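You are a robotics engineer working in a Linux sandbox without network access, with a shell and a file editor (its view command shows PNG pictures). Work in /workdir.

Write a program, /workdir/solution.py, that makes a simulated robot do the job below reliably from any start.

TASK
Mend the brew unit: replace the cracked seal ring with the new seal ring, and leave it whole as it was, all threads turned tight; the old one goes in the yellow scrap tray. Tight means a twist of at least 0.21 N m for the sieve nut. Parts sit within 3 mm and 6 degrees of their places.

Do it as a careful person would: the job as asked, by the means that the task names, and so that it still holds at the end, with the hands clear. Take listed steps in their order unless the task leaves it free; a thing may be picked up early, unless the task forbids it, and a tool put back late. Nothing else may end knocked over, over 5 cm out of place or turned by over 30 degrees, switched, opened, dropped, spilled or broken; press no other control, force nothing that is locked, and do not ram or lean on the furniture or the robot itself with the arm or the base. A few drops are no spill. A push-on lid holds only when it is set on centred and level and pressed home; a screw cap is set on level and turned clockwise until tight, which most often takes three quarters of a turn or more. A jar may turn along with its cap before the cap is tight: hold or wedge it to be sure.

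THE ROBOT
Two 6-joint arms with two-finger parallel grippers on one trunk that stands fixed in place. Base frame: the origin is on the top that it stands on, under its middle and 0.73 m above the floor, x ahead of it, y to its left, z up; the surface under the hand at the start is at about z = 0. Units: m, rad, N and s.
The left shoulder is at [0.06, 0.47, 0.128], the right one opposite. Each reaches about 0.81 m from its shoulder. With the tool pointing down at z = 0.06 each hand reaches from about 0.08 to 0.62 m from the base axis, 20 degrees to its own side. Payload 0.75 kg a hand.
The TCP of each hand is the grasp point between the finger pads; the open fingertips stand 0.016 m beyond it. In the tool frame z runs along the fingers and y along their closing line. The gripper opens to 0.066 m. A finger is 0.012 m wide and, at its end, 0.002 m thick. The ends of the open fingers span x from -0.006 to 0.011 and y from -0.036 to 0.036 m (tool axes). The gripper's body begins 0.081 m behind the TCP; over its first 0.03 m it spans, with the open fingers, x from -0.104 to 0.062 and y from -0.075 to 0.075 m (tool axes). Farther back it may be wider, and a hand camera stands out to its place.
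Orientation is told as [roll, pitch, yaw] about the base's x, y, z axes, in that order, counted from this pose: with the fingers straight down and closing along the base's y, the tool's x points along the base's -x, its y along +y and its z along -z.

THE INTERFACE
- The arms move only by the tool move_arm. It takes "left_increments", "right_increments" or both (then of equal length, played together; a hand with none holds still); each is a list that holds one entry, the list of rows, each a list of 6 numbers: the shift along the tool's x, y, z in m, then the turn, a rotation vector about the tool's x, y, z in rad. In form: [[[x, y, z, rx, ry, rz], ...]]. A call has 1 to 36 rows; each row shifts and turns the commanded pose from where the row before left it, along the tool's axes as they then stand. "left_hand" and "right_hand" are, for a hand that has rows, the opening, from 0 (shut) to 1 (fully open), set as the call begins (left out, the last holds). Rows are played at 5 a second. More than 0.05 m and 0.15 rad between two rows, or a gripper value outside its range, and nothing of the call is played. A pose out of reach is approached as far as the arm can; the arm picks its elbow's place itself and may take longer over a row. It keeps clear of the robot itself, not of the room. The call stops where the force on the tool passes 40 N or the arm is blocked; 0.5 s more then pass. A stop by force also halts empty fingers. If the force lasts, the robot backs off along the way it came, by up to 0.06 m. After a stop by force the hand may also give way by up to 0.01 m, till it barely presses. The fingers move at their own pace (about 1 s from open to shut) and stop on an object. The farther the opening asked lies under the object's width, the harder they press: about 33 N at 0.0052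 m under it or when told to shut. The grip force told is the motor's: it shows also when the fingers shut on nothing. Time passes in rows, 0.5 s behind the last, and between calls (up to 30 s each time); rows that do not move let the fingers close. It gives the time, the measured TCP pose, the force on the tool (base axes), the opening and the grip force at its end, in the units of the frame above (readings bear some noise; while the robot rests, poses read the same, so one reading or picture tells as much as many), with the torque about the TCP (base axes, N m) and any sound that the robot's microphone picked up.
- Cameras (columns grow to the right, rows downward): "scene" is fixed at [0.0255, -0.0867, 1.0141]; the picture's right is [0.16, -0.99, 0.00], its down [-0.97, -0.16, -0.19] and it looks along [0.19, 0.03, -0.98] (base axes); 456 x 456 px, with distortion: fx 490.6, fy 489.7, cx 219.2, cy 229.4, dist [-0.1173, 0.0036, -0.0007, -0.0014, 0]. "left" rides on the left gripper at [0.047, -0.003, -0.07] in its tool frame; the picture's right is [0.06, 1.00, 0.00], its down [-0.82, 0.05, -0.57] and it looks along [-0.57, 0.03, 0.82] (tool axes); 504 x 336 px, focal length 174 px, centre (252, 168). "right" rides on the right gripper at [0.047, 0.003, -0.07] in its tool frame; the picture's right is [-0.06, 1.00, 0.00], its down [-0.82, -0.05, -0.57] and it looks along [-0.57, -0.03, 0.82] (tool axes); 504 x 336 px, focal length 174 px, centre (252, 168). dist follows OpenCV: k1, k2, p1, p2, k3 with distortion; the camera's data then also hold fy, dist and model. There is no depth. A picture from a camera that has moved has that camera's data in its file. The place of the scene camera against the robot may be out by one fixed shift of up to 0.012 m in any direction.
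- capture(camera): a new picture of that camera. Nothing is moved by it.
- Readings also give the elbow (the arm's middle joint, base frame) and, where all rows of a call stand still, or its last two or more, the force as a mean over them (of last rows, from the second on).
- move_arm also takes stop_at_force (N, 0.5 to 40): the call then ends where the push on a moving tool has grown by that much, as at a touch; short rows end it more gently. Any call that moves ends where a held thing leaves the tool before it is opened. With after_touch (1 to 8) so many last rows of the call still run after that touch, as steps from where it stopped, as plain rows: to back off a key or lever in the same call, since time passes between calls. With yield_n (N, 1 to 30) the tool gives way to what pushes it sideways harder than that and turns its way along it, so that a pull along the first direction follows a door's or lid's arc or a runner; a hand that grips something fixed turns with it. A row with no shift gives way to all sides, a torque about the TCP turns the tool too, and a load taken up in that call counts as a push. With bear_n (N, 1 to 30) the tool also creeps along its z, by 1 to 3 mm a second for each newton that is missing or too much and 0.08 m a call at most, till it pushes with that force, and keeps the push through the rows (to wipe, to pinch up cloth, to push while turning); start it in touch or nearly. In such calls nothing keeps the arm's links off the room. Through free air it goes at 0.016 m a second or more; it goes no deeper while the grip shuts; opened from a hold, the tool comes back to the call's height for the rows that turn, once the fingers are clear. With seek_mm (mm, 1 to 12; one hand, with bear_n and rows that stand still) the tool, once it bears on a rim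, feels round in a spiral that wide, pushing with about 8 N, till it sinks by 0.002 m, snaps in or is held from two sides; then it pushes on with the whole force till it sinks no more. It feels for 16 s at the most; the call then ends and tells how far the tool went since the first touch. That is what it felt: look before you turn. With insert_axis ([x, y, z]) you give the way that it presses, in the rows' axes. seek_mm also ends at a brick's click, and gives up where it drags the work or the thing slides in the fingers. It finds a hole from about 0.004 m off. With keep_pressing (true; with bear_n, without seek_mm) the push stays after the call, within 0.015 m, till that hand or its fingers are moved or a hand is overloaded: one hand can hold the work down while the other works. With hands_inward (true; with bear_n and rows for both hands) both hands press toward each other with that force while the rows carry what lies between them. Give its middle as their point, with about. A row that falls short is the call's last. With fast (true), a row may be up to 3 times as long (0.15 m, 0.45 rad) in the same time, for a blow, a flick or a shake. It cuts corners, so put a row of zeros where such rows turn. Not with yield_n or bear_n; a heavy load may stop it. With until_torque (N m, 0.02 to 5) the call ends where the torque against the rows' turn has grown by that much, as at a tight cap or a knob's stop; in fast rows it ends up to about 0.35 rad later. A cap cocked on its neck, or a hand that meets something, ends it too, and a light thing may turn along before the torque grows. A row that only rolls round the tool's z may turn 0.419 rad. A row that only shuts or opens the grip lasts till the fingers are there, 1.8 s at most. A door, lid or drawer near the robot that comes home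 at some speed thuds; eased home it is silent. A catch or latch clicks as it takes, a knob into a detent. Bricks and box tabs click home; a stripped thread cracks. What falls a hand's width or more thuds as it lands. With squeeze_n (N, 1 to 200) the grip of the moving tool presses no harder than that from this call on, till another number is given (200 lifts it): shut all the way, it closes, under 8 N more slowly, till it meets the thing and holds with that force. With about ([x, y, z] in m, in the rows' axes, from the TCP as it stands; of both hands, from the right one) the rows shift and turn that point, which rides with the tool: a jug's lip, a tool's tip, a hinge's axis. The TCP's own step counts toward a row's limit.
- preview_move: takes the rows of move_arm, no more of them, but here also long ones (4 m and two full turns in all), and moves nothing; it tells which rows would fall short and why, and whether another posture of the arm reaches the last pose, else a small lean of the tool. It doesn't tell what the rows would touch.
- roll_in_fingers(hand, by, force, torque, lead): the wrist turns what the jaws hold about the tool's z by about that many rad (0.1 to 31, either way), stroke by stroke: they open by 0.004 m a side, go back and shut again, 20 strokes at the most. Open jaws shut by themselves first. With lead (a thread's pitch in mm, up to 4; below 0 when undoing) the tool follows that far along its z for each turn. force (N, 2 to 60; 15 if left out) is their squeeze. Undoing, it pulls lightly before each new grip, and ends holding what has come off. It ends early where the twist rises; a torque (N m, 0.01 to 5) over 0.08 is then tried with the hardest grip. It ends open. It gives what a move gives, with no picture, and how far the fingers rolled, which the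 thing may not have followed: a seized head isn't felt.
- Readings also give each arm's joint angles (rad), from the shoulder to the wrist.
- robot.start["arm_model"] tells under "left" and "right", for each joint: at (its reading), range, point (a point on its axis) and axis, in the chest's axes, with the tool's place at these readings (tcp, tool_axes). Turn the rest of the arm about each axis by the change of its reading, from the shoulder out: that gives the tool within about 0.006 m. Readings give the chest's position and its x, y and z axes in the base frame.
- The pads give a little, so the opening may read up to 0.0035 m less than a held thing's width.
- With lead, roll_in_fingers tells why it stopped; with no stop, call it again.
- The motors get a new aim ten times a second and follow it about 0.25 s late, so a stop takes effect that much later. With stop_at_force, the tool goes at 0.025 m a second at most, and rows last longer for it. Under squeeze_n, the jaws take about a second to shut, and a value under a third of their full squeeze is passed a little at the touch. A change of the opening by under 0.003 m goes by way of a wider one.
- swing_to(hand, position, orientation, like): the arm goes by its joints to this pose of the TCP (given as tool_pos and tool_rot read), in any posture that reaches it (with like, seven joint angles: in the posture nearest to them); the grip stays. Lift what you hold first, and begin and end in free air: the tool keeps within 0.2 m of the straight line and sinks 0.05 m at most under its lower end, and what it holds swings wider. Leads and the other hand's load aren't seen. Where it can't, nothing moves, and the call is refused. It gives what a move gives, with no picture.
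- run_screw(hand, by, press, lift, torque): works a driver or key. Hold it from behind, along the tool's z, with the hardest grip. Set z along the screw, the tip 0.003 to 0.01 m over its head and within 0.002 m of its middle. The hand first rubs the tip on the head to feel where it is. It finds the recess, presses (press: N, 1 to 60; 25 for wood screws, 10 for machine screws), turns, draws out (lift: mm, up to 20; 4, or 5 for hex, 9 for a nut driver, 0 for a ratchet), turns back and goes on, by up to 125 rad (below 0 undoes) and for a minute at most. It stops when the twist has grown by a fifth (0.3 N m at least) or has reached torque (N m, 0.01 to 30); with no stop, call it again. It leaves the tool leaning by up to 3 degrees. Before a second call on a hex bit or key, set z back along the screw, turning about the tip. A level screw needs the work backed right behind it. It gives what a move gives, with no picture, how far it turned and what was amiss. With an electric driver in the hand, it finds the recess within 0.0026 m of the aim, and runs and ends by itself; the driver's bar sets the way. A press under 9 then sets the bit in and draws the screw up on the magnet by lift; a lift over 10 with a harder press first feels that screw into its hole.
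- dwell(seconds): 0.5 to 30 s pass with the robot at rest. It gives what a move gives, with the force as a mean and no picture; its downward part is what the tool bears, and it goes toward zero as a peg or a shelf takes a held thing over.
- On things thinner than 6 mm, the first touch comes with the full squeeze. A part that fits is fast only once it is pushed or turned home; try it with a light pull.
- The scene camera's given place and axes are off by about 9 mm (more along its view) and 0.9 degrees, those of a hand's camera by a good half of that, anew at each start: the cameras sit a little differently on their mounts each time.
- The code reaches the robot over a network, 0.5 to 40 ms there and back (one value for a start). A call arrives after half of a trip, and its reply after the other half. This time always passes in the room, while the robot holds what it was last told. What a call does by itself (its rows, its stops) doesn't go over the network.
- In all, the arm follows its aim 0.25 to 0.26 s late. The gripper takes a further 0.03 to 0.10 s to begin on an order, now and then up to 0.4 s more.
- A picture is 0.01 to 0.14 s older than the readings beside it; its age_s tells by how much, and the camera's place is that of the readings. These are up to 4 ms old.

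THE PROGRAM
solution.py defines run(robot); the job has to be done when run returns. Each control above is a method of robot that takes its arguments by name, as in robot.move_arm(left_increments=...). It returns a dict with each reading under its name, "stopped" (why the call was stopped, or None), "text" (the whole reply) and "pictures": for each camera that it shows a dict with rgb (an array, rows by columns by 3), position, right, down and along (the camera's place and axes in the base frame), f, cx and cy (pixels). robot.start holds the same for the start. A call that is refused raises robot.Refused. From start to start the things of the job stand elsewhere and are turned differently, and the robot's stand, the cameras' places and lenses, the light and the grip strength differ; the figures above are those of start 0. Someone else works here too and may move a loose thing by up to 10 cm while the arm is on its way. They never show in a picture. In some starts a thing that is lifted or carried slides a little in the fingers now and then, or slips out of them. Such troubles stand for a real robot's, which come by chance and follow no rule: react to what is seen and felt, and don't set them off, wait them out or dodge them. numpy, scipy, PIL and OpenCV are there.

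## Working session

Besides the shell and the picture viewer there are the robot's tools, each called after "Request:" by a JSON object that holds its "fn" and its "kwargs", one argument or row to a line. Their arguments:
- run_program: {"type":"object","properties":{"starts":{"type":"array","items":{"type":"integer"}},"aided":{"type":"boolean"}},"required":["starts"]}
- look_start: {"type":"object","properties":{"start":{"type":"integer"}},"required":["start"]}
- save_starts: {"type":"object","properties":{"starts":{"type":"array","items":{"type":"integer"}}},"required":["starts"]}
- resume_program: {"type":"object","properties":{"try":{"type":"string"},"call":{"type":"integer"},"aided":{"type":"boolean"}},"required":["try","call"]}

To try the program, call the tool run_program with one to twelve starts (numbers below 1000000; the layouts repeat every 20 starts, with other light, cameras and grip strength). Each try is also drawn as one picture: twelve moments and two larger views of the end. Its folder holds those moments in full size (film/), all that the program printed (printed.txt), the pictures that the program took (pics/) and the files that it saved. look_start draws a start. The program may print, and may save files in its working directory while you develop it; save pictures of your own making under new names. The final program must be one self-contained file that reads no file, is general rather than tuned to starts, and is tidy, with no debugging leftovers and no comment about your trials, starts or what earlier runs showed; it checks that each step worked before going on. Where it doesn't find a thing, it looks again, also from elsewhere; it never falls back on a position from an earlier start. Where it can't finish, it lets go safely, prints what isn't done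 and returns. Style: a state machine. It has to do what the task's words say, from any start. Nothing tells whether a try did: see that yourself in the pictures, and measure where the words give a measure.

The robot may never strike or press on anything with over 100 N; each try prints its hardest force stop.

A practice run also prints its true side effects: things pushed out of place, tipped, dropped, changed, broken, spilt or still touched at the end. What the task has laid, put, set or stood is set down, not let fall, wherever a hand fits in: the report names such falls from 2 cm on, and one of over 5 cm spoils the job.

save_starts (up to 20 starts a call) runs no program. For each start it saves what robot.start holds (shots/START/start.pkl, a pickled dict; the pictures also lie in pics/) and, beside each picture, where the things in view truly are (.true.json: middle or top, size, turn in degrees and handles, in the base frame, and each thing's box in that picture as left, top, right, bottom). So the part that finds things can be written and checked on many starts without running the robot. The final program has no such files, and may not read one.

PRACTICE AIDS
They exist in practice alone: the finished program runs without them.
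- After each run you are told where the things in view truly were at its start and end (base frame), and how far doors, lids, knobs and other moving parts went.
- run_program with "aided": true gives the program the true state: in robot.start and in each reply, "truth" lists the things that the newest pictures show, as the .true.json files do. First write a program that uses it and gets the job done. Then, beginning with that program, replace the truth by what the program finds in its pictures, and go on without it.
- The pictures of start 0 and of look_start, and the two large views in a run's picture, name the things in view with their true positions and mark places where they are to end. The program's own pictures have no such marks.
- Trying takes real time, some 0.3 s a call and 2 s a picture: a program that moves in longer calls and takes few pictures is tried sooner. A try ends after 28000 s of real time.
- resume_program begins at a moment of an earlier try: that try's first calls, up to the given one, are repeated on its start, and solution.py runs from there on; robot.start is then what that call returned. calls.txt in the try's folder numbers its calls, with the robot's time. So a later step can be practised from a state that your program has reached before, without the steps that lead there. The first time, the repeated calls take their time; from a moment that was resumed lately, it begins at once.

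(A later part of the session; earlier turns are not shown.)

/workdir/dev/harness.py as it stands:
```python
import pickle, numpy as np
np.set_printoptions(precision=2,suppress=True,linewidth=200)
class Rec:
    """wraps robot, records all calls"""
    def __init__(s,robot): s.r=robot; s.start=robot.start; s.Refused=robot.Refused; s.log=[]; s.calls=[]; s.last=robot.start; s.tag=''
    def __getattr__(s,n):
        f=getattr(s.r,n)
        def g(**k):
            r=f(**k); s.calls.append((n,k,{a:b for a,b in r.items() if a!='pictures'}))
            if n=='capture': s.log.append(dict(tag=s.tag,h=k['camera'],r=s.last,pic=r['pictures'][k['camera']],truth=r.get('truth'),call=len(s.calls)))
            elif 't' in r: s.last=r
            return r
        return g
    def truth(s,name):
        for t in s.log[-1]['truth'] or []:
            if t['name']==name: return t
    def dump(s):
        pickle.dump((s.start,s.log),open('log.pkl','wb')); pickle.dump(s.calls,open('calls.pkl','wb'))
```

```bash
cd /workdir && cat src/c_things.py
```

```text
# ---------------------------------------------------------------- the things

# The unit's frame lies on the table under the stud, its y pointing away from the brew chamber.
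PLATE = np.array([[-0.0599, -0.1507], [0.0599, -0.1507], [0.0599, 0.0694], [-0.0599, 0.0694]])
PLATE_TOP = 0.004
CHAMBER = (0.0, -0.0884)
HOUSING = np.array([[-0.04, -0.13, 0.0], [0.04, 0.047, 0.066]])
PISTON = np.array([[-0.024, -0.024, 0.07], [0.024, 0.024, 0.105]])
STUD_TOP = 0.118
TRAY = np.array([[-0.05, -0.065, 0.0], [0.05, 0.065, 0.025]])
TRAY_FLOOR = 0.004
MAST = np.array([[-0.2, -0.022], [0.018, 0.022]])
TALLEST = 0.25


def behind(box, eye, edges):
    """Which edge points a box hides from the eye."""
    rays = edges[:, :3] - eye
    cuts = (box[:, None] - eye) / np.where(np.abs(rays) < 1e-9, 1e-9, rays)
    enters, leaves = cuts.min(0).max(1), cuts.max(0).min(1)
    return (enters < leaves) & (enters < 1) & (leaves > 0)


def unit_edges(eye):
    corners = np.c_[PLATE, [PLATE_TOP] * 4]
    edges = np.vstack([segment(a, b, int(norm(b - a) / 0.005)) for a, b in zip(corners, np.roll(corners, -1, 0))]
                      + [circle(0.0253, 0.0689, 36, CHAMBER), circle(0.0209, 0.0689, 36, CHAMBER)])
    return edges[~behind(HOUSING, eye, edges) & ~behind(PISTON, eye, edges)]


def whole_unit_edges(eye):
    return np.vstack([unit_edges(eye), circle(0.0141, 0.1248, 36), circle(0.0246, 0.1091, 36)])


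def search_unit(picture, guess, turn):
    """Fit the whole unit in a picture from a guess of its frame whose yaw may be off by the given turn."""
    slopes = picture.slopes(1.5) * picture.free[..., None, None]
    steps = np.arange(-0.02, 0.021, 0.004)
    shifts = np.array(list(itertools.product(steps, steps, (-0.02, -0.007, 0.007, 0.02))))
    eye = inv(guess)[:3, 3] - UP * NUT.seat
    shifts[:, :2] += shifts[:, 2:] * eye[:2] / eye[2]
    starts = []
    for yaw in np.arange(-turn, turn + 1e-3, 0.05):
        turned = pose(axes=rot(UP * yaw))
        edges = unit_edges(inv(guess @ turned)[:3, 3])[::2]
        _, normals = picture.trace(guess @ turned, edges)
        at = picture.pixels(apply(guess, apply(turned, edges[:, :3])[None] + shifts[:, None]))
        score = np.minimum(norm(np.einsum("spcd,pd->spc", picture.sample(slopes, at), normals)), 8).mean(1)
        starts += [(score[k], guess @ pose(shifts[k]) @ turned) for k in np.argsort(-score)[:4]]
    starts.sort(key=lambda start: -start[0])
    fits = [picture.fit(whole_unit_edges, lambda x: frame @ twist(x), [0.03] * 3 + [0.08] * 3, (6, 5, 4, 3, 2, 2))
            for _, frame in starts[:12]]
    return max(fits, key=lambda fit: fit.hits)


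class Part:
    """A round part. Its frame lies in the middle of its underside."""

    def __init__(self, name, colour, radius, bore, height, seat, grasp, rims):
        self.name, self.colour, self.rims = name, colour, rims
        self.radius, self.bore, self.height = radius, bore, height
        self.seat = seat      # height of its underside in the unit
        self.grasp = grasp    # height of the TCP over its underside when it is held

    def edges(self, eye):
        return turned_edges(self.rims, eye)


RING_RIMS = [(0.027, 0.0064, "far"), (0.027, 0.0015, "near"), (0.0207, 0.007, "near"), (0.0207, 0.0005, "far")]
OLD_RING = Part("cracked ring", BROWN, 0.027, 0.0207, 0.008, 0.092, 0.019, RING_RIMS)
NEW_RING = Part("new ring", RED, 0.027, 0.0207, 0.008, 0.092, 0.019, RING_RIMS)
SIEVE = Part("sieve", GREY, 0.0246, 0.0035, 0.01, 0.1, 0.0198,
             [(0.0245, 0.0094, "far"), (0.0245, 0.0082, "near"), (0.0245, 0.0, "near"), (0.0035, 0.0086, "both")])
NUT = Part("nut", YELLOW, 0.014, 0.0033, 0.016, 0.11, 0.0215,
           [(0.014, 0.0151, "both"), (0.014, 0.0053, "near"), (0.0033, 0.0154, "both")])
PISTON_RIMS = [(0.02425, 0.092, "both"), (0.02425, 0.0755, "near"), (0.01955, 0.0988, "both")]


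def search_part(picture, part, guess, span, rise, tilts=(0.0,), lean=0.006):
    """Fit a part in a picture from a guess of its frame; tilts are turns about that frame's y to try."""
    slopes = picture.slopes(1.0) * picture.free[..., None, None]
    pitch = 1.3 * norm(guess[:3, 3]) / picture.focal
    flat, upright = (np.linspace(-s, s, 2 * int(s / p) + 1) for s, p in ((span, pitch), (rise, 2 * pitch)))
    shifts = np.array(list(itertools.product(flat, flat, upright if len(upright) > 1 else [0.0])))
    starts = []
    for tilt in tilts:
        turned = pose(axes=rot([0, tilt, 0]))
        edges = part.edges(inv(guess @ turned)[:3, 3])[::2]
        _, normals = picture.trace(guess @ turned, edges)
        at = picture.pixels(apply(guess, apply(turned, edges[:, :3])[None] + shifts[:, None]))
        score = np.minimum(norm(np.einsum("spcd,pd->spc", picture.sample(slopes, at), normals)), 12).mean(1)
        starts += [(score[k], np.r_[shifts[k], 0, tilt, 0]) for k in np.argsort(-score)[:6]]
    starts.sort(key=lambda start: -start[0])
    spread = [span, span, rise, lean, max(lean, np.ptp(tilts) / 2), 1e-3]
    fits = [picture.fit(part.edges, lambda x: guess @ twist(x), spread, (3, 3, 2, 2), x0) for _, x0 in starts[:8]]
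    return max(fits, key=lambda fit: fit.hits)


# ---------------------------------------------------------------- the table seen from above

CELL = 0.0025
GRID = np.moveaxis(np.mgrid[-0.2:0.7:CELL, -0.65:0.65:CELL, 0:1][..., 0], 0, -1)


def cell_of(points):
    index = np.round((points[..., :2] - GRID[0, 0, :2]) / CELL).astype(int)
    return tuple(np.moveaxis(np.clip(index, 0, np.array(GRID.shape[:2]) - 1), -1, 0))


def outside(corners, points):
    """How far points lie outside the rectangle that spans the corners; inside it is below zero."""
    low, high = corners.min(0)[:2], corners.max(0)[:2]
    return np.maximum(low - points[..., :2], points[..., :2] - high).max(-1)


def likeness(colours, colour, body, around):
    """How well, up to 1, a shape of that colour fits at each cell."""
    votes = np.where(colours == colour, 0.5, -0.5) * (colours != HIDDEN)
    return cv2.filter2D(votes, -1, body / body.sum() - around / around.sum())


def sightings(picture, part, z):
    """Places, the likeliest first, where a patch of the part's colour and shape shows at that height."""
    r = np.hypot(*np.mgrid[-17:18, -17:18]) * CELL
    score = likeness(picture.colours_at(GRID + UP * (z + 0.7 * part.height)), part.colour,
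                     (r >= part.bore) & (r <= part.radius),
                     (r < part.bore - 0.006) | (np.abs(r - part.radius - 0.01) < 0.004))
    places = []
    while score.max() > 0.55 and len(places) < 6:
        places.append(GRID.reshape(-1, 3)[score.argmax()] + UP * z)
        score[norm(GRID[..., :2] - places[-1][:2]) < 0.03] = 0
    return places


def find_tray(picture):
    """The tray's frame, or None."""
    rim, foot = (picture.colours_at(GRID + UP * z) for z in TRAY[::-1, 2])
    colours = np.where(rim == YELLOW, foot, rim)
    best, frame = 0.7, None
    for yaw in np.arange(0, np.pi, 0.1) if (colours == YELLOW).sum() > 1000 else ():
        beyond = outside(TRAY, (GRID[:85, :85] - GRID[42, 42]) @ rot(UP * yaw))
        score = likeness(colours, YELLOW, beyond < 0, (beyond > 0.002) & (beyond < 0.015))
        if score.max() > best:
            best, frame = score.max(), pose(GRID.reshape(-1, 3)[score.argmax()], rot(UP * yaw))
    return frame


def hand_points():
    """Points on the hand's undersides, from the TCP, with the fingers down and at no yaw."""
    levels = [(-0.017, -0.012, 0.008, 0.04), (0.0, -0.014, 0.016, 0.052), (0.02, -0.02, 0.03, 0.075),
              (0.055, -0.07, 0.035, 0.03), (0.081, -0.062, 0.104, 0.075), (0.085, 0.104, 0.135, 0.03)]
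    return np.array([(x, y, z) for z, back, front, half in levels
                     for x in np.linspace(back, front, int((front - back) / 0.02) + 2)
                     for y in np.linspace(-half, half, int(half / 0.01) + 2)])


class Table:
    """What is known of the table top: where it was seen bare, where the loose things lie and how high it all stands."""

    HAND = hand_points()
    MARGINS = np.arange(0, 0.036, 0.005)

    def __init__(self, unit, shoulders):
        local = apply(inv(unit), GRID)
        from_arms = np.min([norm((GRID - shoulder)[..., :2]) for shoulder in shoulders], 0)
        self.known = (outside(PLATE, local) < 0.02) | (norm(GRID) < 0.08) | (from_arms < 0.15)
        self.fixed = np.select(
            [outside(MAST, GRID) < 0, from_arms < 0.06, norm(local) < NEW_RING.radius, norm(GRID) < 0.038,
             outside(HOUSING, local) < 0.004, norm(GRID) < 0.052, from_arms < 0.11, outside(PLATE, local) < 0],
            [1.0, 0.2, STUD_TOP, 0.1, 0.07, 0.05, 0.03, PLATE_TOP]).astype(np.float32)
        self.parts = {}
        self.tray = None

    def heights(self):
        """Heights of the robot and the unit; what else hides the table is taken to rise steeply from its front."""
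        unknown = ~self.known
        if self.tray is not None:
            unknown &= outside(TRAY, apply(inv(self.tray), GRID)) > 0.015
        unknown = cv2.morphologyEx(unknown.astype(np.uint8), cv2.MORPH_OPEN, np.ones((7, 7)))
        depth = GRID[..., 0] - np.maximum.accumulate(np.where(unknown, -1.0, GRID[..., 0]), 0)
        guessed = np.minimum(1.75 * depth, 8 * CELL * cv2.distanceTransform(unknown, cv2.DIST_L2, 5))
        return np.maximum(self.fixed, np.minimum(guessed, TALLEST).astype(np.float32))

    def locate(self, picture, part):
        """The frame of a part that lies on the table in this picture, or None."""
        heights, eye = self.heights(), picture.camera[:3, 3]
        for place in sightings(picture, part, 0.0):
            sight = np.linspace(place + UP * 0.03, eye, 100)
            if norm(place - eye) < 0.55 and (heights[cell_of(sight)] < sight[:, 2]).all():
                fit = search_part(picture, part, inv(picture.camera) @ pose(place), 0.006, 0.004)
                if fit.share > 0.6:
                    return picture.camera @ fit.frame
        return None

    def update(self, picture, parts):
        """Take in a picture: more of the bare table, and the places of the tray and of these parts."""
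        self.known |= picture.colours_at(GRID) == TABLE
        tray = find_tray(picture)
        if tray is not None:
            self.tray = tray
        for part in parts:
            frame = self.locate(picture, part)
            if frame is not None:
                self.parts[part] = frame

    def relief(self, without=None):
        """The heights of all things but one part, widened by each of the margins."""
        heights = self.heights()
        if self.tray is not None:
            beyond = outside(TRAY, apply(inv(self.tray), GRID))
            heights[beyond < 0.001] = np.where(beyond < -0.004, TRAY_FLOOR, TRAY[1, 2])[beyond < 0.001]
        for part, frame in self.parts.items():
            heights[norm(GRID[..., :2] - frame[:2, 3]) < part.radius + 0.004] = 0 if part is without else part.height
        sizes = 2 * np.round(self.MARGINS / CELL).astype(int) + 1
        return np.stack([cv2.dilate(heights, cv2.getStructuringElement(cv2.MORPH_ELLIPSE, (size, size)))
                         for size in sizes], -1)

    def lowest(self, relief, places, yaw):
        """How low the TCP may go at each place, for each of the margins."""
        points = places[..., None, :] + self.HAND @ rot(UP * yaw).T
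        return (relief[cell_of(points)] - self.HAND[:, 2:]).max(-2)

    def room(self, relief, places, yaw):
        """How much room the hand has to its sides with the TCP at each place; below zero it touches something."""
        return np.r_[-0.02, self.MARGINS][(self.lowest(relief, places, yaw) <= places[..., 2:]).sum(-1)]
```

```bash
cd /workdir && cat src/d_arm.py
```

```text
# ---------------------------------------------------------------- the arms

FULL_OPENING = 0.066
WRIST = np.array([0.0, 0.0, -0.2])
WRIST_REACH = 0.585
STILL = [0.0] * 6


class Trouble(Exception):
    """A step did not work."""


class Arm:
    """One arm with its camera. Poses are true ones: the joints' zero errors are taken out."""

    def __init__(self, robot, side):
        self.robot, self.side, self.reply = robot, side, robot.start
        self.chain = Chain(robot.start["arm_model"][side], robot.start["chest position"])
        self.zeros = np.zeros(6)
        self.lean = np.zeros(6)
        self.mount = None
        self.held = None
        self.resting = False
        self.take(robot.start)
        self.aim = self.q
        self.roll_sign = -np.sign(self.chain.axes[5] @ self.chain.tool[:3, 2])

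    def read(self, name):
        return self.reply[f"{self.side}_{name}"]

    def take(self, reply):
        self.reply = reply
        told = pose(self.read("tool_pos"), Rotation.from_euler("xyz", self.read("tool_rot")).as_matrix() @ FINGERS_DOWN)
        joints = np.array(self.read("joint angles"))[Chain.JOINTS]
        solved = self.chain.solve(told, joints)
        self.joints = joints if solved is None else solved

    @property
    def q(self):
        return self.joints + self.zeros

    @property
    def tool(self):
        return self.chain.forward(self.q)

    @property
    def yaw(self):
        bearing = self.bearing(self.tool[:3, 3])
        return bearing + wrap(yaw_of(self.tool) - bearing)

    def bearing(self, position):
        """The yaw at which the wrist is in the middle of its range."""
        return np.arctan2(*(position - self.chain.shoulder)[1::-1])

    def distance(self, positions):
        return norm((positions - self.chain.shoulder)[..., :2])

    def reaching(self, position, yaw):
        """The pose with the fingers down, leaning outward if the arm is else too short."""
        axis = np.cross(position - self.chain.shoulder, UP) / self.distance(position)
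        for lean in np.arange(0, 0.6, 0.01):
            tool = pose(position, rot(axis * lean) @ rot(UP * yaw) @ FINGERS_DOWN)
            if norm(apply(tool, WRIST) - self.chain.shoulder) < WRIST_REACH:
                return tool
        raise Trouble(f"the {self.side} arm does not reach")

    def play(self, q):
        """How far each joint trails its command through friction."""
        reach = self.distance(self.chain.forward(q)[:3, 3])
        return np.array([0.001, np.clip(0.026 * reach - 0.0015, 0.003, 0.014), 0.0045, 0.0008, 0.0005, 0.0])

    def send(self, rows, **options):
        for first in range(0, len(rows), 36):
            self.take(self.robot.move_arm(**{f"{self.side}_increments": [rows[first:first + 36]]}, **options))
            if self.reply["stopped"]:
                self.aim, self.lean = self.q, np.zeros(6)
                break

    def plan(self, goals, step):
        """Joint angles along straight lines from the present aim through the goals."""
        q, path = self.aim, []
        start = self.chain.forward(q)
        for goal in goals:
            way = gap(start, goal)
            count = int(max(norm(way[:3]) / step, norm(way[3:]) / 0.11)) + 1
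            for share in np.arange(1, count + 1) / count:
                q = self.chain.solve(pose(start[:3, 3] + share * way[:3], rot(share * way[3:]) @ start[:3, :3]), q)
                if q is None:
                    raise Trouble(f"the {self.side} arm does not reach")
                path.append(q)
            start = goal
        return path

    def move(self, *goals, step=0.035, rock=0.03, in_touch=False, **options):
        """Go through the goals, leading each joint by its friction.

        Rocking the wrist a little makes the arm take up small steps that it would else ignore.
        In touch with something, the move goes on from the last aim, not from the readings.
        """
        if not in_touch:
            self.aim = self.q
        path = self.plan(goals, step)
        path += path[-1:] * 2
        command = self.chain.forward(self.aim - self.zeros + self.lean * self.play(self.aim))
        rows = []
        for k, q in enumerate(path, 1 - len(path)):
            self.lean = np.clip(self.lean + (q - self.aim) / 0.001, -1, 1)
            roll = rock * (-1) ** k * (k < 0 and norm(q - self.aim) < 0.06)
            following = self.chain.forward(q - self.zeros + self.lean * self.play(q)) @ pose(axes=rot(UP * roll))
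            rows.append(untwist(inv(command) @ following).tolist())
            command, self.aim = following, q
        self.send(rows + [STILL], **options)

    def settle(self, goal, tolerance=0.0006, tries=4):
        for _ in range(tries):
            if norm(gap(self.tool, goal)[:3]) < tolerance:
                break
            self.move(goal)

    def roll(self, angle, rate=0.35, **options):
        """Turn the wrist alone; above zero is anticlockwise seen from above."""
        count = int(abs(angle) / rate) + 1
        self.aim = self.aim + [0, 0, 0, 0, 0, angle * self.roll_sign]
        self.send([[0.0] * 5 + [-angle / count]] * count + [STILL], **options)

    def grip(self, width, squeeze=200):
        self.send([STILL], squeeze_n=squeeze, **{f"{self.side}_hand": float(np.clip(width / FULL_OPENING, 0, 1))})

    def look(self):
        picture = Picture(self.robot.capture(camera=self.side)["pictures"][self.side])
        if self.mount is None:
            self.mount = find_mount(picture, inv(self.chain.forward(self.joints)) @ picture.camera, self.read("width"))
        if self.mount is None:
            raise Trouble(f"the {self.side} camera does not make out the fingers")
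        picture.camera = self.tool @ self.mount
        picture.hide_fingers(self.mount, self.read("width"))
        return picture


class Survey:
    """The unit's place and both arms' zero errors, fitted to all views of the unit."""

    def __init__(self, arms, place):
        self.arms, self.views = arms, []
        self.place = np.array(place, float)

    @property
    def unit(self):
        return pose([*self.place[:2], 0], rot(UP * self.place[2]))

    def add(self, arm, fit):
        tool = inv(fit.frame) @ inv(arm.mount)
        lever = np.eye(6)
        lever[:3, 3:] = np.cross(np.eye(3), tool[:3, 3])
        noise = np.linalg.inv(fit.info) * 4 + lever @ np.diag([0.0005] * 3 + [0.003] * 3) ** 2 @ lever.T
        self.views.append((self.arms.index(arm), arm.joints, arm.mount @ fit.frame,
                           np.linalg.cholesky(np.linalg.inv(noise)).T))

        def misfit(x):
            unit = pose([x[0], x[1], 0], rot(UP * x[2]))
            zeros = x[3:].reshape(2, 6)
            return np.concatenate([x[3:] / 0.05] + [
                weight @ untwist(inv(self.arms[k].chain.forward(joints + zeros[k]) @ seen) @ unit)
                for k, joints, seen, weight in self.views])

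        x = least_squares(misfit, np.r_[self.place, self.arms[0].zeros, self.arms[1].zeros], x_scale=0.01).x
        self.place, self.arms[0].zeros, self.arms[1].zeros = x[:3], x[3:9], x[9:]
```

```bash
cd /workdir && cat src/e_job.py; cat dev/drv.py dev/stub.py dev/build.py
```

```text
# ---------------------------------------------------------------- handling the parts

REACH = 0.565         # how far from its shoulder an arm is asked to work
HOVER = 0.06          # height of the TCP for a close look at the table
LOOKOUT_HEIGHT = 0.29
REST = (0.22, 0.31, -1.5)     # x, y and yaw for the left arm, mirrored for the right
LOOKOUTS = [(0.2, 0.12, -1.5), (0.2, 0.12, -0.3), (0.12, 0.16, -0.6), (0.29, 0.14, -0.9),
            (0.24, 0.14, -2.4), (0.2, 0.26, 0.2), (0.22, 0.14, 1.4)]


class Workshop:
    """The two arms at the table. The worker is the arm nearer to the unit."""

    def __init__(self, robot):
        self.arms = [Arm(robot, side) for side in ("left", "right")]
        self.survey = self.table = self.worker = None

    def other(self, arm):
        return self.arms[1 - self.arms.index(arm)]

    def nearer(self, position):
        return min(self.arms, key=lambda arm: arm.distance(position))

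    # ------------------------------------------------------------ getting about

    def travel(self, arm, position, yaw):
        """Take the hand up as far as needed, across and down, in a bow if the mast is in the way."""
        start, turn = arm.tool[:3, 3], yaw - arm.yaw
        shares = np.linspace(0, 1, int(max(norm(position - start) / 0.035, abs(turn) / 0.1)) + 2)
        yaws = arm.yaw + shares * turn
        ways = [start + np.outer(shares, position - start) + np.outer(np.sin(np.pi * shares), [bow, 0, 0])
                for bow in (0.0, 0.04, 0.08, 0.12)]
        way = ways[0]
        if self.table is not None:
            relief = self.table.relief()[..., :5]
            lowest = np.array([np.max([self.table.lowest(relief, *at) for at in zip(way, yaws)], 0) for way in ways])
            passable = lowest < LOOKOUT_HEIGHT
            best = passable.sum(1).argmax()
            way = ways[best]
            way[:, 2] = np.maximum(way[:, 2], (lowest * passable)[best].max() + 0.02)
        arm.resting = False
        arm.move(*map(arm.reaching, way, yaws), arm.reaching(position, yaw), step=0.042)
        if arm.reply["stopped"]:
            raise Trouble(f"the {arm.side} arm was stopped on its way")

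    def go_to_lookout(self, arm, lookout):
        x, y, yaw = lookout
        side = np.sign(arm.chain.shoulder[1])
        self.travel(arm, np.array([x, side * y, LOOKOUT_HEIGHT]), side * yaw)

    def rest(self, arm):
        if not arm.resting:
            self.go_to_lookout(arm, REST)
            arm.resting = True

    def visit(self, arm, position, yaw):
        self.rest(self.other(arm))
        self.travel(arm, position, yaw)

    def tour(self, arms, lookouts):
        """Pictures from each of the lookouts, each with the arm that took it."""
        for arm in arms:
            self.rest(self.other(arm))
            for lookout in lookouts:
                self.go_to_lookout(arm, lookout)
                yield arm, arm.look()

    def best_yaw(self, arm, position, part):
        """The yaw that leaves the hand most room at a position, and that room."""
        relief = self.table.relief(without=part)
        yaws = np.arange(-4.5, 4.5, 0.1)
        yaws = yaws[np.abs(yaws - arm.bearing(position)) < 2.7]
        rooms = np.array([self.table.room(relief, position, yaw) for yaw in yaws])
        best = np.argmax(rooms + np.convolve(rooms, [0.1] * 5, "same") - 0.002 * np.abs(yaws))
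        return yaws[best], rooms[best]

    def free_spot(self, part, arms, wish):
        """A place on the table, near the wish, where these arms have room to lay down a part and pick it up."""
        spots = GRID[::4, ::4].reshape(-1, 3)
        for arm in arms:
            distance = arm.distance(spots)
            spots = spots[(distance > 0.22) & (distance < REACH - 0.005) & (spots[:, 0] > arm.chain.shoulder[0])]
        relief = self.table.relief(without=part)
        spots = spots[relief[cell_of(spots)][:, -1] == 0]
        if not len(spots):
            raise Trouble(f"there is no room for the {part.name}")
        room = np.max([self.table.room(relief, spots + UP * part.grasp, yaw) for yaw in np.arange(-1.5, 1.6, 0.3)], 0)
        return spots[np.argmax(room - 0.08 * norm(spots - wish))]

    # ------------------------------------------------------------ looking

    def search(self, found, parts, near):
        """Look over the table from more and more lookouts until found() holds."""
        first = self.nearer(near)
        for lookouts in ([REST] + LOOKOUTS[:2], LOOKOUTS[2:]):
            for _, picture in self.tour([first, self.other(first)], lookouts):
                self.table.update(picture, parts)
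                if found():
                    return True
        return False

    def see_unit(self, picture):
        """The unit's frame as this picture shows it."""
        guess = inv(picture.camera) @ self.survey.unit
        fit = picture.fit(unit_edges, lambda x: guess @ twist(x), [0.002] * 3 + [0.004] * 3)
        if fit.share < 0.5:
            raise Trouble("the unit is not seen clearly")
        return picture.camera @ fit.frame

    def look_at_stack(self):
        self.visit(self.worker, self.survey.unit[:3, 3] + UP * 0.16, self.stack_yaw)
        picture = self.worker.look()
        return picture, self.see_unit(picture)

    @property
    def stack_yaw(self):
        """The yaw at which the camera looks across the unit."""
        bearing = self.worker.bearing(self.survey.unit[:3, 3])
        return bearing + wrap(2 * (self.survey.place[2] - bearing)) / 2

    def on_stack(self, picture, unit, part):
        """The frame, in the unit's, of a part that lies on the stack, or None."""
        guess = inv(picture.camera) @ unit @ pose(UP * (part.seat + 0.003))
        fit = search_part(picture, part, guess, 0.004, 0.007, (-0.15, 0.0, 0.15), 0.05)
        return inv(unit) @ picture.camera @ fit.frame if fit.share > 0.5 else None

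    def in_hand(self, arm, picture):
        """The frame, in tool axes, of the part that the hand holds."""
        part = arm.held
        self.check_hold(arm)
        guess = inv(arm.mount) @ inv(pointing_down(UP * part.grasp, 0))
        fit = search_part(picture, part, guess, 0.006, 0.004, (-0.2, -0.1, 0.0, 0.1, 0.2))
        if fit.share < 0.45:
            raise Trouble(f"the {part.name} is not seen clearly in the hand")
        picture.hide_part(part, fit.frame)
        return arm.mount @ fit.frame

    def check_hold(self, arm):
        part = arm.held
        if abs(arm.read("width") - 2 * part.radius) > 0.006:
            raise Trouble(f"the {part.name} is not in the hand")

    # ------------------------------------------------------------ taking and laying down

    def grasp(self, arm, part, place, yaw):
        """Take a part whose underside is at the place, and lift it."""
        goal = arm.reaching(place + rot(UP * yaw) @ [0.0 if part is NUT else 0.002, 0, part.grasp], yaw)
        arm.move(raised(goal, 0.014))
        arm.settle(raised(goal, 0.014), 0.002)
        arm.move(goal, step=0.005)
        if not arm.reply["stopped"]:
            arm.settle(goal, tries=3)
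        if norm(gap(arm.tool, goal)[:3]) > 0.002:
            raise Trouble(f"the fingers do not get down beside the {part.name}")
        arm.grip(0)
        arm.held = part
        self.table.parts.pop(part, None)
        self.check_hold(arm)
        arm.move(arm.reaching(goal[:3, 3] + UP * 0.035, yaw), step=0.008, in_touch=True)
        self.check_hold(arm)

    def pick_up(self, arm, part):
        """Look closely at a part on the table and take it, unless it is no longer where it was."""
        place = self.table.parts[part][:3, 3] * [1, 1, 0]
        yaw, _ = self.best_yaw(arm, place + UP * part.grasp, part)
        self.visit(arm, place + UP * HOVER, yaw)
        del self.table.parts[part]
        self.table.update(arm.look(), [part])
        if part in self.table.parts and norm((self.table.parts[part][:3, 3] - place)[:2]) < 0.02:
            self.grasp(arm, part, self.table.parts[part][:3, 3], yaw)

    def lay_down(self, arm, place):
        """Set the held part down with its underside at the place, and see that it lies there."""
        part = arm.held
        yaw, _ = self.best_yaw(arm, place + UP * part.grasp, part)
        self.visit(arm, place + UP * HOVER, yaw)
        goal = arm.reaching(place + UP * part.grasp, yaw)
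        lying = goal @ self.in_hand(arm, arm.look())
        goal[:3, 3] += place - lying[:3, 3] + UP * (0.0007 + part.radius * norm(lying[:2, 2]))
        goal[2, 3] = max(goal[2, 3], place[2] + 0.0195)
        arm.move(raised(goal, 0.008), step=0.015)
        arm.move(goal, step=0.004)
        arm.grip(FULL_OPENING)
        arm.held = None
        arm.move(arm.reaching(place + UP * HOVER, yaw), step=0.015, in_touch=True)
        self.table.update(arm.look(), [part])

    def fetch(self, arm, part):
        """Get a part from the table into this hand, by way of the other one if it lies out of reach."""
        other, near = self.other(arm), arm.tool[:3, 3]
        for _ in range(10):
            if arm.held is part:
                return
            if other.held is part:
                between = (arm.chain.shoulder + other.chain.shoulder) / 2 * [1, 1, 0] + [0.1, 0, 0]
                self.lay_down(other, self.free_spot(part, self.arms, between))
            elif part in self.table.parts:
                near = self.table.parts[part][:3, 3]
                self.pick_up(arm if arm.distance(near) < max(REACH + 0.01, other.distance(near)) else other, part)
            elif not self.search(lambda: part in self.table.parts, [part], near):
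                raise Trouble(f"the {part.name} is nowhere to be seen")
        raise Trouble(f"the {part.name} could not be picked up")

    def take_off(self, part):
        picture, unit = self.look_at_stack()
        self.grasp(self.worker, part, apply(unit, UP * part.seat), self.stack_yaw)

    def park(self):
        stack = self.survey.unit[:3, 3]
        wish = stack + (self.worker.chain.shoulder - stack) * [1, 1, 0] * 0.15 / self.worker.distance(stack)
        self.lay_down(self.worker, self.free_spot(self.worker.held, [self.worker], wish))

    def lower_onto_stack(self, entry, end):
        """Bring the held part level over the stud, its underside at one height, and lower it to the other."""
        arm, part = self.worker, self.worker.held
        self.visit(arm, self.survey.unit[:3, 3] + UP * (STUD_TOP + 0.012 + part.grasp), self.stack_yaw)
        for _ in range(3):
            picture = arm.look()
            held = self.in_hand(arm, picture)
            unit = self.see_unit(picture)
            goal = pose(apply(unit, UP * entry), rot(UP * self.stack_yaw)) @ inv(held)
            error = gap(arm.tool @ held, goal @ held)
            note("align", part.name, error * 1000, untwist(pointing_down(UP * part.grasp, 0) @ held) * 1000)
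            if norm(error[:2]) < 0.0005 and abs(error[2]) < 0.002 and norm(error[3:5]) < 0.03:
                break
            arm.move(goal, step=0.01)
            arm.settle(goal, 0.0004)
        goal = raised(goal, end - entry)
        arm.move(goal, step=0.002)
        note("lowered", gap(goal, arm.tool) * 1000, arm.read("force"))
        return arm.tool[2, 3] - goal[2, 3]

    def seat(self, part, entry):
        arm = self.worker
        self.lower_onto_stack(entry, part.seat)
        arm.grip(FULL_OPENING)
        arm.held = None
        arm.move(raised(arm.tool, 0.03), step=0.01)
        self.check_seat(part)

    def check_seat(self, part):
        frame = self.on_stack(*self.look_at_stack(), part)
        note("seat", part.name, frame if frame is None else untwist(frame) * 1000)
        if frame is None or norm(frame[:3, 3] - UP * part.seat) > 0.0025 or norm(frame[:2, 2]) > 0.08:
            raise Trouble(f"the {part.name} does not sit in its place")


# ---------------------------------------------------------------- the job

STROKE = 5.2                    # rad of one turn of the wrist
LEAD = 0.001 / (2 * np.pi)      # how far the nut travels for each rad
NUT_FREE = 0.116                # height of the nut's underside where the thread ends
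TIGHT = 0.33                    # N m beyond the wrist's own friction


class Job(Workshop):
    """The state machine. Each state does one step, checks it and returns the next state."""

    def find_unit(self):
        """the unit is not found"""
        self.survey, self.table, self.pictures = None, None, []
        for arm in self.arms:
            self.rest(arm)
            self.pictures.append((arm, arm.joints, arm.look()))
        for lookouts in (LOOKOUTS[:2], LOOKOUTS[2:]):
            for arm, picture in self.tour(self.arms[::-1], lookouts):
                self.pictures.append((arm, arm.joints, picture))
                self.sight_unit(arm, picture)
            if self.survey and len({view[0] for view in self.survey.views}) == 2:
                self.worker = self.nearer(self.survey.unit[:3, 3])
                return self.measure_unit
        raise Trouble("the unit is not seen by both hands")

    def sight_unit(self, arm, picture):
        for nut in sightings(picture, NUT, NUT.seat):
            if self.survey and norm(nut[:2] - self.survey.place[:2]) > 0.1:
                continue
            yaw, turn = (self.survey.place[2], 0.25) if self.survey else (0.0, np.pi)
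            fit = search_unit(picture, inv(picture.camera) @ pose(nut * [1, 1, 0], rot(UP * yaw)), turn)
            if fit.share > 0.74 and fit.hits > 120:
                unit = picture.camera @ fit.frame
                self.survey = self.survey or Survey(self.arms, [*unit[:2, 3], np.arctan2(unit[1, 0], unit[0, 0])])
                self.survey.add(arm, fit)
                return

    def measure_unit(self):
        arm = self.worker
        for back, z, turn in ((-0.01, 0.2, -0.7), (0.03, 0.2, 0.5), (0.0, 0.17, 0.0)):
            self.visit(arm, self.survey.unit[:3, 3] + rot(UP * self.stack_yaw) @ [-back, 0, z], self.stack_yaw + turn)
            picture = arm.look()
            guess = inv(picture.camera) @ self.survey.unit
            fit = picture.fit(whole_unit_edges, lambda x: guess @ twist(x), [0.01] * 3 + [0.03] * 3, (8, 6, 4, 3, 2, 2))
            note("measure", fit.share, fit.x * 1000)
            if fit.share > 0.65:
                self.survey.add(arm, fit)
            self.pictures.append((arm, arm.joints, picture))
        if fit.share < 0.65 or norm(fit.x[:3]) > 0.005:
            raise Trouble("the views of the unit do not agree")
        self.table = Table(self.survey.unit, [arm.chain.shoulder for arm in self.arms])
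        for arm, joints, picture in self.pictures:
            picture.camera = arm.chain.forward(joints + arm.zeros) @ arm.mount
            self.table.known |= picture.colours_at(GRID) == TABLE
        for _, _, picture in self.pictures:
            self.table.update(picture, [NEW_RING])
        return self.find_supplies

    def find_supplies(self):
        def found():
            return NEW_RING in self.table.parts and self.table.tray is not None

        if not found() and not self.search(found, [NEW_RING], self.other(self.worker).chain.shoulder):
            raise Trouble("the new ring or the tray is nowhere to be seen")
        return self.unscrew_nut

    def reach_for_nut(self, sense):
        """Set the open fingers round the nut, wound up for a stroke; gives the place of its underside."""
        arm = self.worker
        picture, unit = self.look_at_stack()
        frame = self.on_stack(picture, unit, NUT)
        note("nut", frame if frame is None else untwist(frame) * 1000)
        if frame is None:
            raise Trouble("the nut is not on the stud")
        place = apply(unit, UP * frame[2, 3])
        arm.roll(arm.bearing(place) - sense * STROKE / 2 - arm.yaw)
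        arm.move(pointing_down(place + UP * NUT.grasp, arm.yaw), step=0.008)
        return place

    def grip_nut(self, place, sense, squeeze):
        arm = self.worker
        yaw = arm.bearing(place) - sense * STROKE / 2
        if abs(yaw - arm.yaw) > 0.2:
            arm.grip(0.045)
            arm.roll(yaw - arm.yaw, rate=0.41)
        arm.settle(pointing_down(place + UP * NUT.grasp, yaw))
        arm.grip(0, squeeze)
        if abs(arm.read("width") - 2 * NUT.radius) > 0.005:
            raise Trouble("the nut is not between the fingers")

    def unscrew_nut(self):
        arm = self.worker
        place = self.reach_for_nut(1)
        for _ in range(12):
            self.grip_nut(place, 1, 200)
            arm.roll(STROKE, rate=0.41)
            note("undo", (arm.tool[:3, 3] - place) * 1000, arm.read("force"), arm.read("wrist_torque"), arm.reply["stopped"])
            place[2] += STROKE * LEAD
            if place[2] > NUT_FREE:
                place[2], start = NUT_FREE, arm.chain.forward(arm.aim)
                before = arm.tool[2, 3]
                arm.move(raised(start, 0.007), step=0.004, in_touch=True)
                note("pull", (arm.tool[2, 3] - before) * 1000, arm.read("force"))
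                if arm.tool[2, 3] > before + 0.003 and not arm.reply["stopped"]:
                    arm.held = NUT
                    arm.move(raised(start, 0.02), step=0.008, in_touch=True)
                    return self.park_nut
                arm.move(start, in_touch=True)
        raise Trouble("the nut does not come off")

    def park_nut(self):
        self.park()
        return self.park_sieve

    def park_sieve(self):
        self.take_off(SIEVE)
        self.park()
        return self.remove_old_ring

    def remove_old_ring(self):
        self.take_off(OLD_RING)
        return self.scrap_old_ring

    def scrap_old_ring(self):
        tray = self.table.tray[:3, 3]
        arm = self.worker if self.worker.distance(tray) < REACH else self.other(self.worker)
        self.fetch(arm, OLD_RING)
        yaw, _ = self.best_yaw(arm, tray + UP * (TRAY_FLOOR + OLD_RING.grasp), OLD_RING)
        self.visit(arm, tray + UP * 0.14, yaw)
        picture = arm.look()
        self.in_hand(arm, picture)
        seen = find_tray(picture)
        if seen is None:
            raise Trouble("the tray is not where it was")
        self.table.tray = seen
        self.lay_down(arm, seen[:3, 3] + UP * TRAY_FLOOR)
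        if OLD_RING not in self.table.parts or outside(TRAY, (inv(seen) @ self.table.parts[OLD_RING])[:3, 3]) > -0.025:
            raise Trouble("the cracked ring is not in the tray")
        return self.seat_new_ring

    def seat_new_ring(self):
        self.fetch(self.worker, NEW_RING)
        self.seat(NEW_RING, 0.103)
        return self.seat_sieve

    def seat_sieve(self):
        self.fetch(self.worker, SIEVE)
        self.seat(SIEVE, 0.121)
        return self.start_nut

    def start_nut(self):
        arm = self.worker
        self.fetch(arm, NUT)
        self.lower_onto_stack(0.121, NUT_FREE - 0.001)
        arm.roll(arm.bearing(arm.tool[:3, 3]) - STROKE / 2 - arm.yaw, until_torque=0.15)
        note("start", arm.tool[:3, 3] * 1000, arm.read("force"), arm.read("wrist_torque"), arm.reply["stopped"])
        arm.grip(FULL_OPENING)
        arm.held = None
        arm.roll(self.stack_yaw - arm.yaw)
        return self.run_nut_down

    def run_nut_down(self):
        arm = self.worker
        place = self.reach_for_nut(-1)
        for _ in range(12):
            self.grip_nut(place, -1, 8)
            arm.move(raised(arm.chain.forward(arm.aim), -0.001), in_touch=True)
            arm.roll(-STROKE, until_torque=0.12)
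            note("down", (arm.tool[:3, 3] - place) * 1000, arm.read("force"), arm.read("wrist_torque"), arm.reply["stopped"])
            if arm.reply["stopped"]:
                break
            place[2] = max(place[2] - STROKE * LEAD, NUT.seat)
        arm.grip(FULL_OPENING)
        arm.roll(self.stack_yaw - arm.yaw)
        self.check_seat(NUT)
        return self.tighten_nut

    def tighten_nut(self):
        arm = self.worker
        place = self.reach_for_nut(-1)
        arm.settle(pointing_down(place + UP * NUT.grasp, arm.yaw))
        arm.roll(-0.3)
        friction = arm.read("wrist_torque")[2]
        arm.grip(0)
        torque = 0.0
        for _ in range(22):
            arm.roll(-np.clip(TIGHT - torque, 0.04, 0.2), rate=0.1)
            torque = arm.read("wrist_torque")[2] - friction
            note("tight", friction, torque, arm.yaw)
            if torque > TIGHT:
                break
        arm.roll(0.8 * np.clip(torque, 0, TIGHT), rate=0.1)
        arm.grip(FULL_OPENING)
        if torque < TIGHT - 0.06:
            raise Trouble("the nut does not get tight")
        arm.roll(self.stack_yaw - arm.yaw)
        self.check_seat(NUT)
        return self.withdraw

    def withdraw(self):
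        for arm in self.arms:
            self.rest(arm)
        return None

    def work(self, state):
        while state:
            note("STATE", state.__name__)
            state = state()


def note(*words):
    pass


def run(robot):
    job = Job(robot)
    job.work(job.find_unit)
import sol,pickle,numpy as np,traceback,time
from harness import Rec
np.set_printoptions(precision=1,suppress=True,linewidth=200)
N={'new seal ring':'new','shower sieve':'sieve','sieve nut':'nut','cracked seal ring':'old','scrap tray':'tray'}
def run(robot,resume=None,fn=None):
    R=Rec(robot); out=open('notes.txt','w'); last={}; J=[None]
    def note(*w):
        ch=[]
        for l in R.log[note.n:]:
            for t in l['truth'] or []:
                if t['name'] in N:
                    v=(*[round(x*1000) for x in t['centre']],t['tilt'])
                    if last.get(t['name'])!=v: ch=[c for c in ch if not c.startswith(N[t['name']])]+[f"{N[t['name']]}{v}"]
                    last[t['name']]=v
        note.n=len(R.log)
        print(f"c{len(R.calls)} p{len(R.log)-1} t{R.last['t']:.0f}",*[round(float(x),2) if isinstance(x,float) else x for x in w],'|' if ch else '',*ch,file=out,flush=True)
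        if w[0]=='STATE':
            R.tag=w[1]; j=J[0]
            for a in j.arms: a.robot=None
            keep=j.__dict__.get('pictures'); j.pictures=[]
            pickle.dump((j,w[1]),open(f'state_{len(R.calls)}.pkl','wb')); j.pictures=keep
            for a in j.arms: a.robot=R
    note.n=0; sol.note=note
    try:
        if resume:
            j,name=pickle.load(open(resume,'rb')); J[0]=j
            for a in j.arms: a.robot=R
            if fn: fn(j,R,note)
            else: j.work(getattr(j,name))
        else:
            J[0]=j=sol.Job(R); j.work(j.find_unit)
        note('END')
    except Exception as e:
        note('EXC',traceback.format_exc()[-700:]); print('EXC',repr(e))
    finally: R.dump()
import sys; sys.path.insert(0,'/workdir/dev')
from drv import run
import glob
src=''.join(open(f).read() for f in sorted(glob.glob('/workdir/src/*.py')))
open('/workdir/dev/sol.py','w').write(src)
```

```bash
cd /workdir && cat runs/025_start0/notes.txt | cut -c1-220; cat dev/harness.py; ls runs/025_start0; cat dev/sheet.py dev/off.py
```

```text
c0 p-1 t0 STATE find_unit 
c13 p5 t29 STATE measure_unit | new(178, -146, 4, 0) sieve(260, 90, 105, 0) nut(260, 90, 118, 0) old(260, 90, 96, 0) tray(299, -226, 13, 0)
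c15 p6 t31 measure 0.9 [ 0.6  0.2  0.2  1.6  4.7 -1.5] 
c17 p7 t35 measure 0.89 [-0.3  0.7 -0.1  2.7  5.7 -2.1] 
c19 p8 t38 measure 0.85 [-0.   0.4  0.  -0.   2.3 -1.9] 
c19 p8 t38 STATE find_supplies 
c19 p8 t38 STATE unscrew_nut 
c21 p9 t42 nut [  0.1  -0.1 109.    4.6  75.   -0. ] 
c29 p9 t58 undo [-0.1 -0.  23.9] [2.1, -4.2, -0.9] [0.2, 0.24, -0.09] None 
c37 p9 t72 undo [-0.2 -0.3 23. ] [-4.8, 9.6, 0.3] [-0.25, 0.04, -0.04] None 
c45 p9 t86 undo [-0.1 -0.  24.1] [2.3, -3.4, 0.2] [0.11, 0.27, -0.04] None 
c52 p9 t98 undo [-0.2 -0.6 22.1] [-1.4, 1.5, 3.3] [0.09, 0.3, -0.02] None 
c60 p9 t113 undo [-0.2 -0.2 22.2] [-1.0, 1.2, 4.7] [0.17, 0.03, -0.09] None 
c68 p9 t127 undo [-0.3  0.2 20.9] [1.7, -2.3, 7.5] [0.19, 0.3, -0.03] None 
c76 p9 t141 undo [-0.2 -0.4 21.1] [-1.9, 5.5, -0.2] [-0.16, -0.04, -0.04] None 
c84 p9 t155 undo [-0.4  0.9 20.7] [0.4, -0.8, -0.5] [-0.2, -0.15, -0.01] None 
c92 p9 t169 undo [-0.2 -1.  24. ] [-2.1, 2.9, -0.1] [0.01, -0.05, -0.02] None 
c93 p9 t171 pull 4.21 [0.0, -0.7, -6.0] 
c94 p9 t172 STATE park_nut 
c101 p11 t182 STATE park_sieve | nut(195, 229, 8, 0)
c115 p14 t205 STATE remove_old_ring | sieve(134, 228, 5, 0)
c125 p15 t221 STATE scrap_old_ring 
c145 p19 t256 EXC Traceback (most recent call last):
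  File "/workdir/dev/drv.py", line 31, in run
    J[0]=j=sol.Job(R); j.work(j.find_unit)
                       ~~~~~~^^^^^^^^^^^^^
  File "/workdir/dev/sol.py", line 1141, in work
    state = state()
  File "/workdir/dev/sol.py", line 1067, in scrap_old_ring
    raise Trouble("the tray is not where it was")
sol.Trouble: the tray is not where it was
 | old(298, -234, 126, 1)
import pickle, numpy as np
np.set_printoptions(precision=2,suppress=True,linewidth=200)
class Rec:
    """wraps robot, records all calls"""
    def __init__(s,robot): s.r=robot; s.start=robot.start; s.Refused=robot.Refused; s.log=[]; s.calls=[]; s.last=robot.start; s.tag=''
    def __getattr__(s,n):
        f=getattr(s.r,n)
        def g(**k):
            r=f(**k); s.calls.append((n,k,{a:b for a,b in r.items() if a!='pictures'}))
            if n=='capture': s.log.append(dict(tag=s.tag,h=k['camera'],r=s.last,pic=r['pictures'][k['camera']],truth=r.get('truth'),call=len(s.calls)))
            elif 't' in r: s.last=r
            return r
        return g
    def truth(s,name):
        for t in s.log[-1]['truth'] or []:
            if t['name']==name: return t
    def dump(s):
        pickle.dump((s.start,s.log),open('log.pkl','wb')); pickle.dump(s.calls,open('calls.pkl','wb'))
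calls.pkl
calls.txt
film
film.png
log.pkl
notes.txt
pics
printed.txt
solution.py
state_0.pkl
state_101.pkl
state_115.pkl
state_125.pkl
state_13.pkl
state_19.pkl
state_94.pkl
import sys,pickle,cv2,numpy as np
def sheet(ims,cols,out,scale=1):
    ims=[cv2.resize(i,None,fx=scale,fy=scale,interpolation=cv2.INTER_CUBIC if scale>1 else cv2.INTER_AREA) if scale!=1 else i for i in ims]
    H=max(i.shape[0] for i in ims);W=max(i.shape[1] for i in ims)
    rows=(len(ims)+cols-1)//cols
    S=np.zeros((rows*H,cols*W,3),np.uint8)
    for k,i in enumerate(ims): S[k//cols*H:k//cols*H+i.shape[0],k%cols*W:k%cols*W+i.shape[1]]=i
    cv2.imwrite(out,S[...,::-1])
def lab(im,t):
    im=np.ascontiguousarray(im).copy(); cv2.putText(im,t,(3,im.shape[0]-5),0,0.45,(0,0,0),3); cv2.putText(im,t,(3,im.shape[0]-5),0,0.45,(0,255,0),1); return im
if __name__=='__main__':
    st,log=pickle.load(open(sys.argv[1]+'/log.pkl','rb'))
    idx=eval(sys.argv[2]) if len(sys.argv)>2 and sys.argv[2] else range(len(log))
    sheet([lab(log[i]['pic']['rgb'],f"{i} {log[i]['tag']}") for i in idx if i<len(log)],int(sys.argv[3]) if len(sys.argv)>3 else 4,'/workdir/v/s.png',float(sys.argv[4]) if len(sys.argv)>4 else 1)
from sol import *
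import pickle
from edge0 import draw,sheet,lab
np.set_printoptions(precision=2,suppress=True,linewidth=200)
class Fake:
    def __init__(s,start): s.start=start
    def capture(s,camera): return {'pictures':{camera:s.cur}}
def replay(run,start,arms=None):
    st,log=pickle.load(open(f'/workdir/runs/{run}/log.pkl','rb'))
    if len(st.get('pictures',()))<3: st=pickle.load(open(f'/workdir/shots/{start}/start.pkl','rb'))
    F=Fake(st); A={h:Arm(F,h) for h in ('left','right')}
    for h in A: F.cur=st['pictures'][h]; A[h].look()
    def pic(i):
        l=log[i]; a=A[l['h']]; a.take(l['r']); F.cur=l['pic']; return a,a.look()
    return A,log,pic
def masked(p): return (p.rgb*np.where(p.free[...,None]>0,1,[1,.5,.5])+np.where(p.free[...,None]>0,0,[30,0,0])).clip(0,255).astype(np.uint8)
def bundle(views,g0,fixed,its=10):
    names=list(g0); g=np.array([g0[n] for n in names])/1000; gi=g.copy()
    for it in range(its):
        D=dict(zip(names,g)); pw=np.array([1e14 if n in fixed else 1e6 for n in names]); H=np.diag(pw); bb=pw*(gi-g); keep=[]; allr=[]
        for V in views:
            p=V['p'];T=V['T'];eye=inv(T)[:3,3]; E,vis=V['m'](D,eye); u,nn=p.trace(T,E); r,ok=p.nearest_edges(u,nn,3 if it<3 else 2); ok&=vis&(p.sample(p.free,u)>0)
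            w=ok/(1+(r/(1.5 if it<3 else .6))**2)**2*4; allr+=list(r[ok]); V['u']=u[vis]
            A=np.array([((p.pixels(apply(T@twist(1e-5*e),E[:,:3]))-u)*nn).sum(1)/1e-5 for e in np.eye(6)]).T
            B=np.array([((p.pixels(apply(T,V['m'](dict(zip(names,g+1e-5*e)),eye)[0][:,:3]))-u)*nn).sum(1)/1e-5 for e in np.eye(len(g))]).T
            P=np.diag(1/np.square(V['sig'])); x=untwist(inv(V['T0'])@T)
            Ai=np.linalg.inv(A.T@(A*w[:,None])+P); AB=A.T@(B*w[:,None]); ar=A.T@(w*r)-P@x
            H+=B.T@(B*w[:,None])-AB.T@Ai@AB; bb+=B.T@(w*r)-AB.T@Ai@ar; keep.append((Ai,AB,ar))
        dg=np.linalg.solve(H,bb); g+=dg
        for V,(Ai,AB,ar) in zip(views,keep): V['T']=V['T']@twist(Ai@(ar-AB@dg))
    print(dict(zip(names,(g*1000).round(2).tolist())),np.median(np.abs(allr))); print(np.sqrt(np.diag(np.linalg.inv(H)))*1000)
    return dict(zip(names,g))
def rims(rs,eye):
    E=[];V=[]
    for r,z,half in rs:
        rim=circle(r,z,48 if r>.008 else 16); f=(rim[:,:2]@eye[:2]/r-r)/norm(eye-UP*z); E.append(rim); V.append({'near':f>.03,'far':f<0,'both':f<9}[half])
    return np.vstack(E),np.hstack(V)
```

View /workdir/start0/pics/000_scene.png

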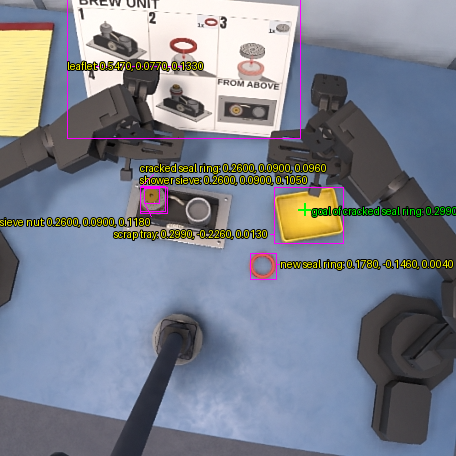

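```bash
cd /workdir && python3 dev/sheet.py runs/025_start0 "range(8,20)" 4 0.8
```

```text
(no output)
```

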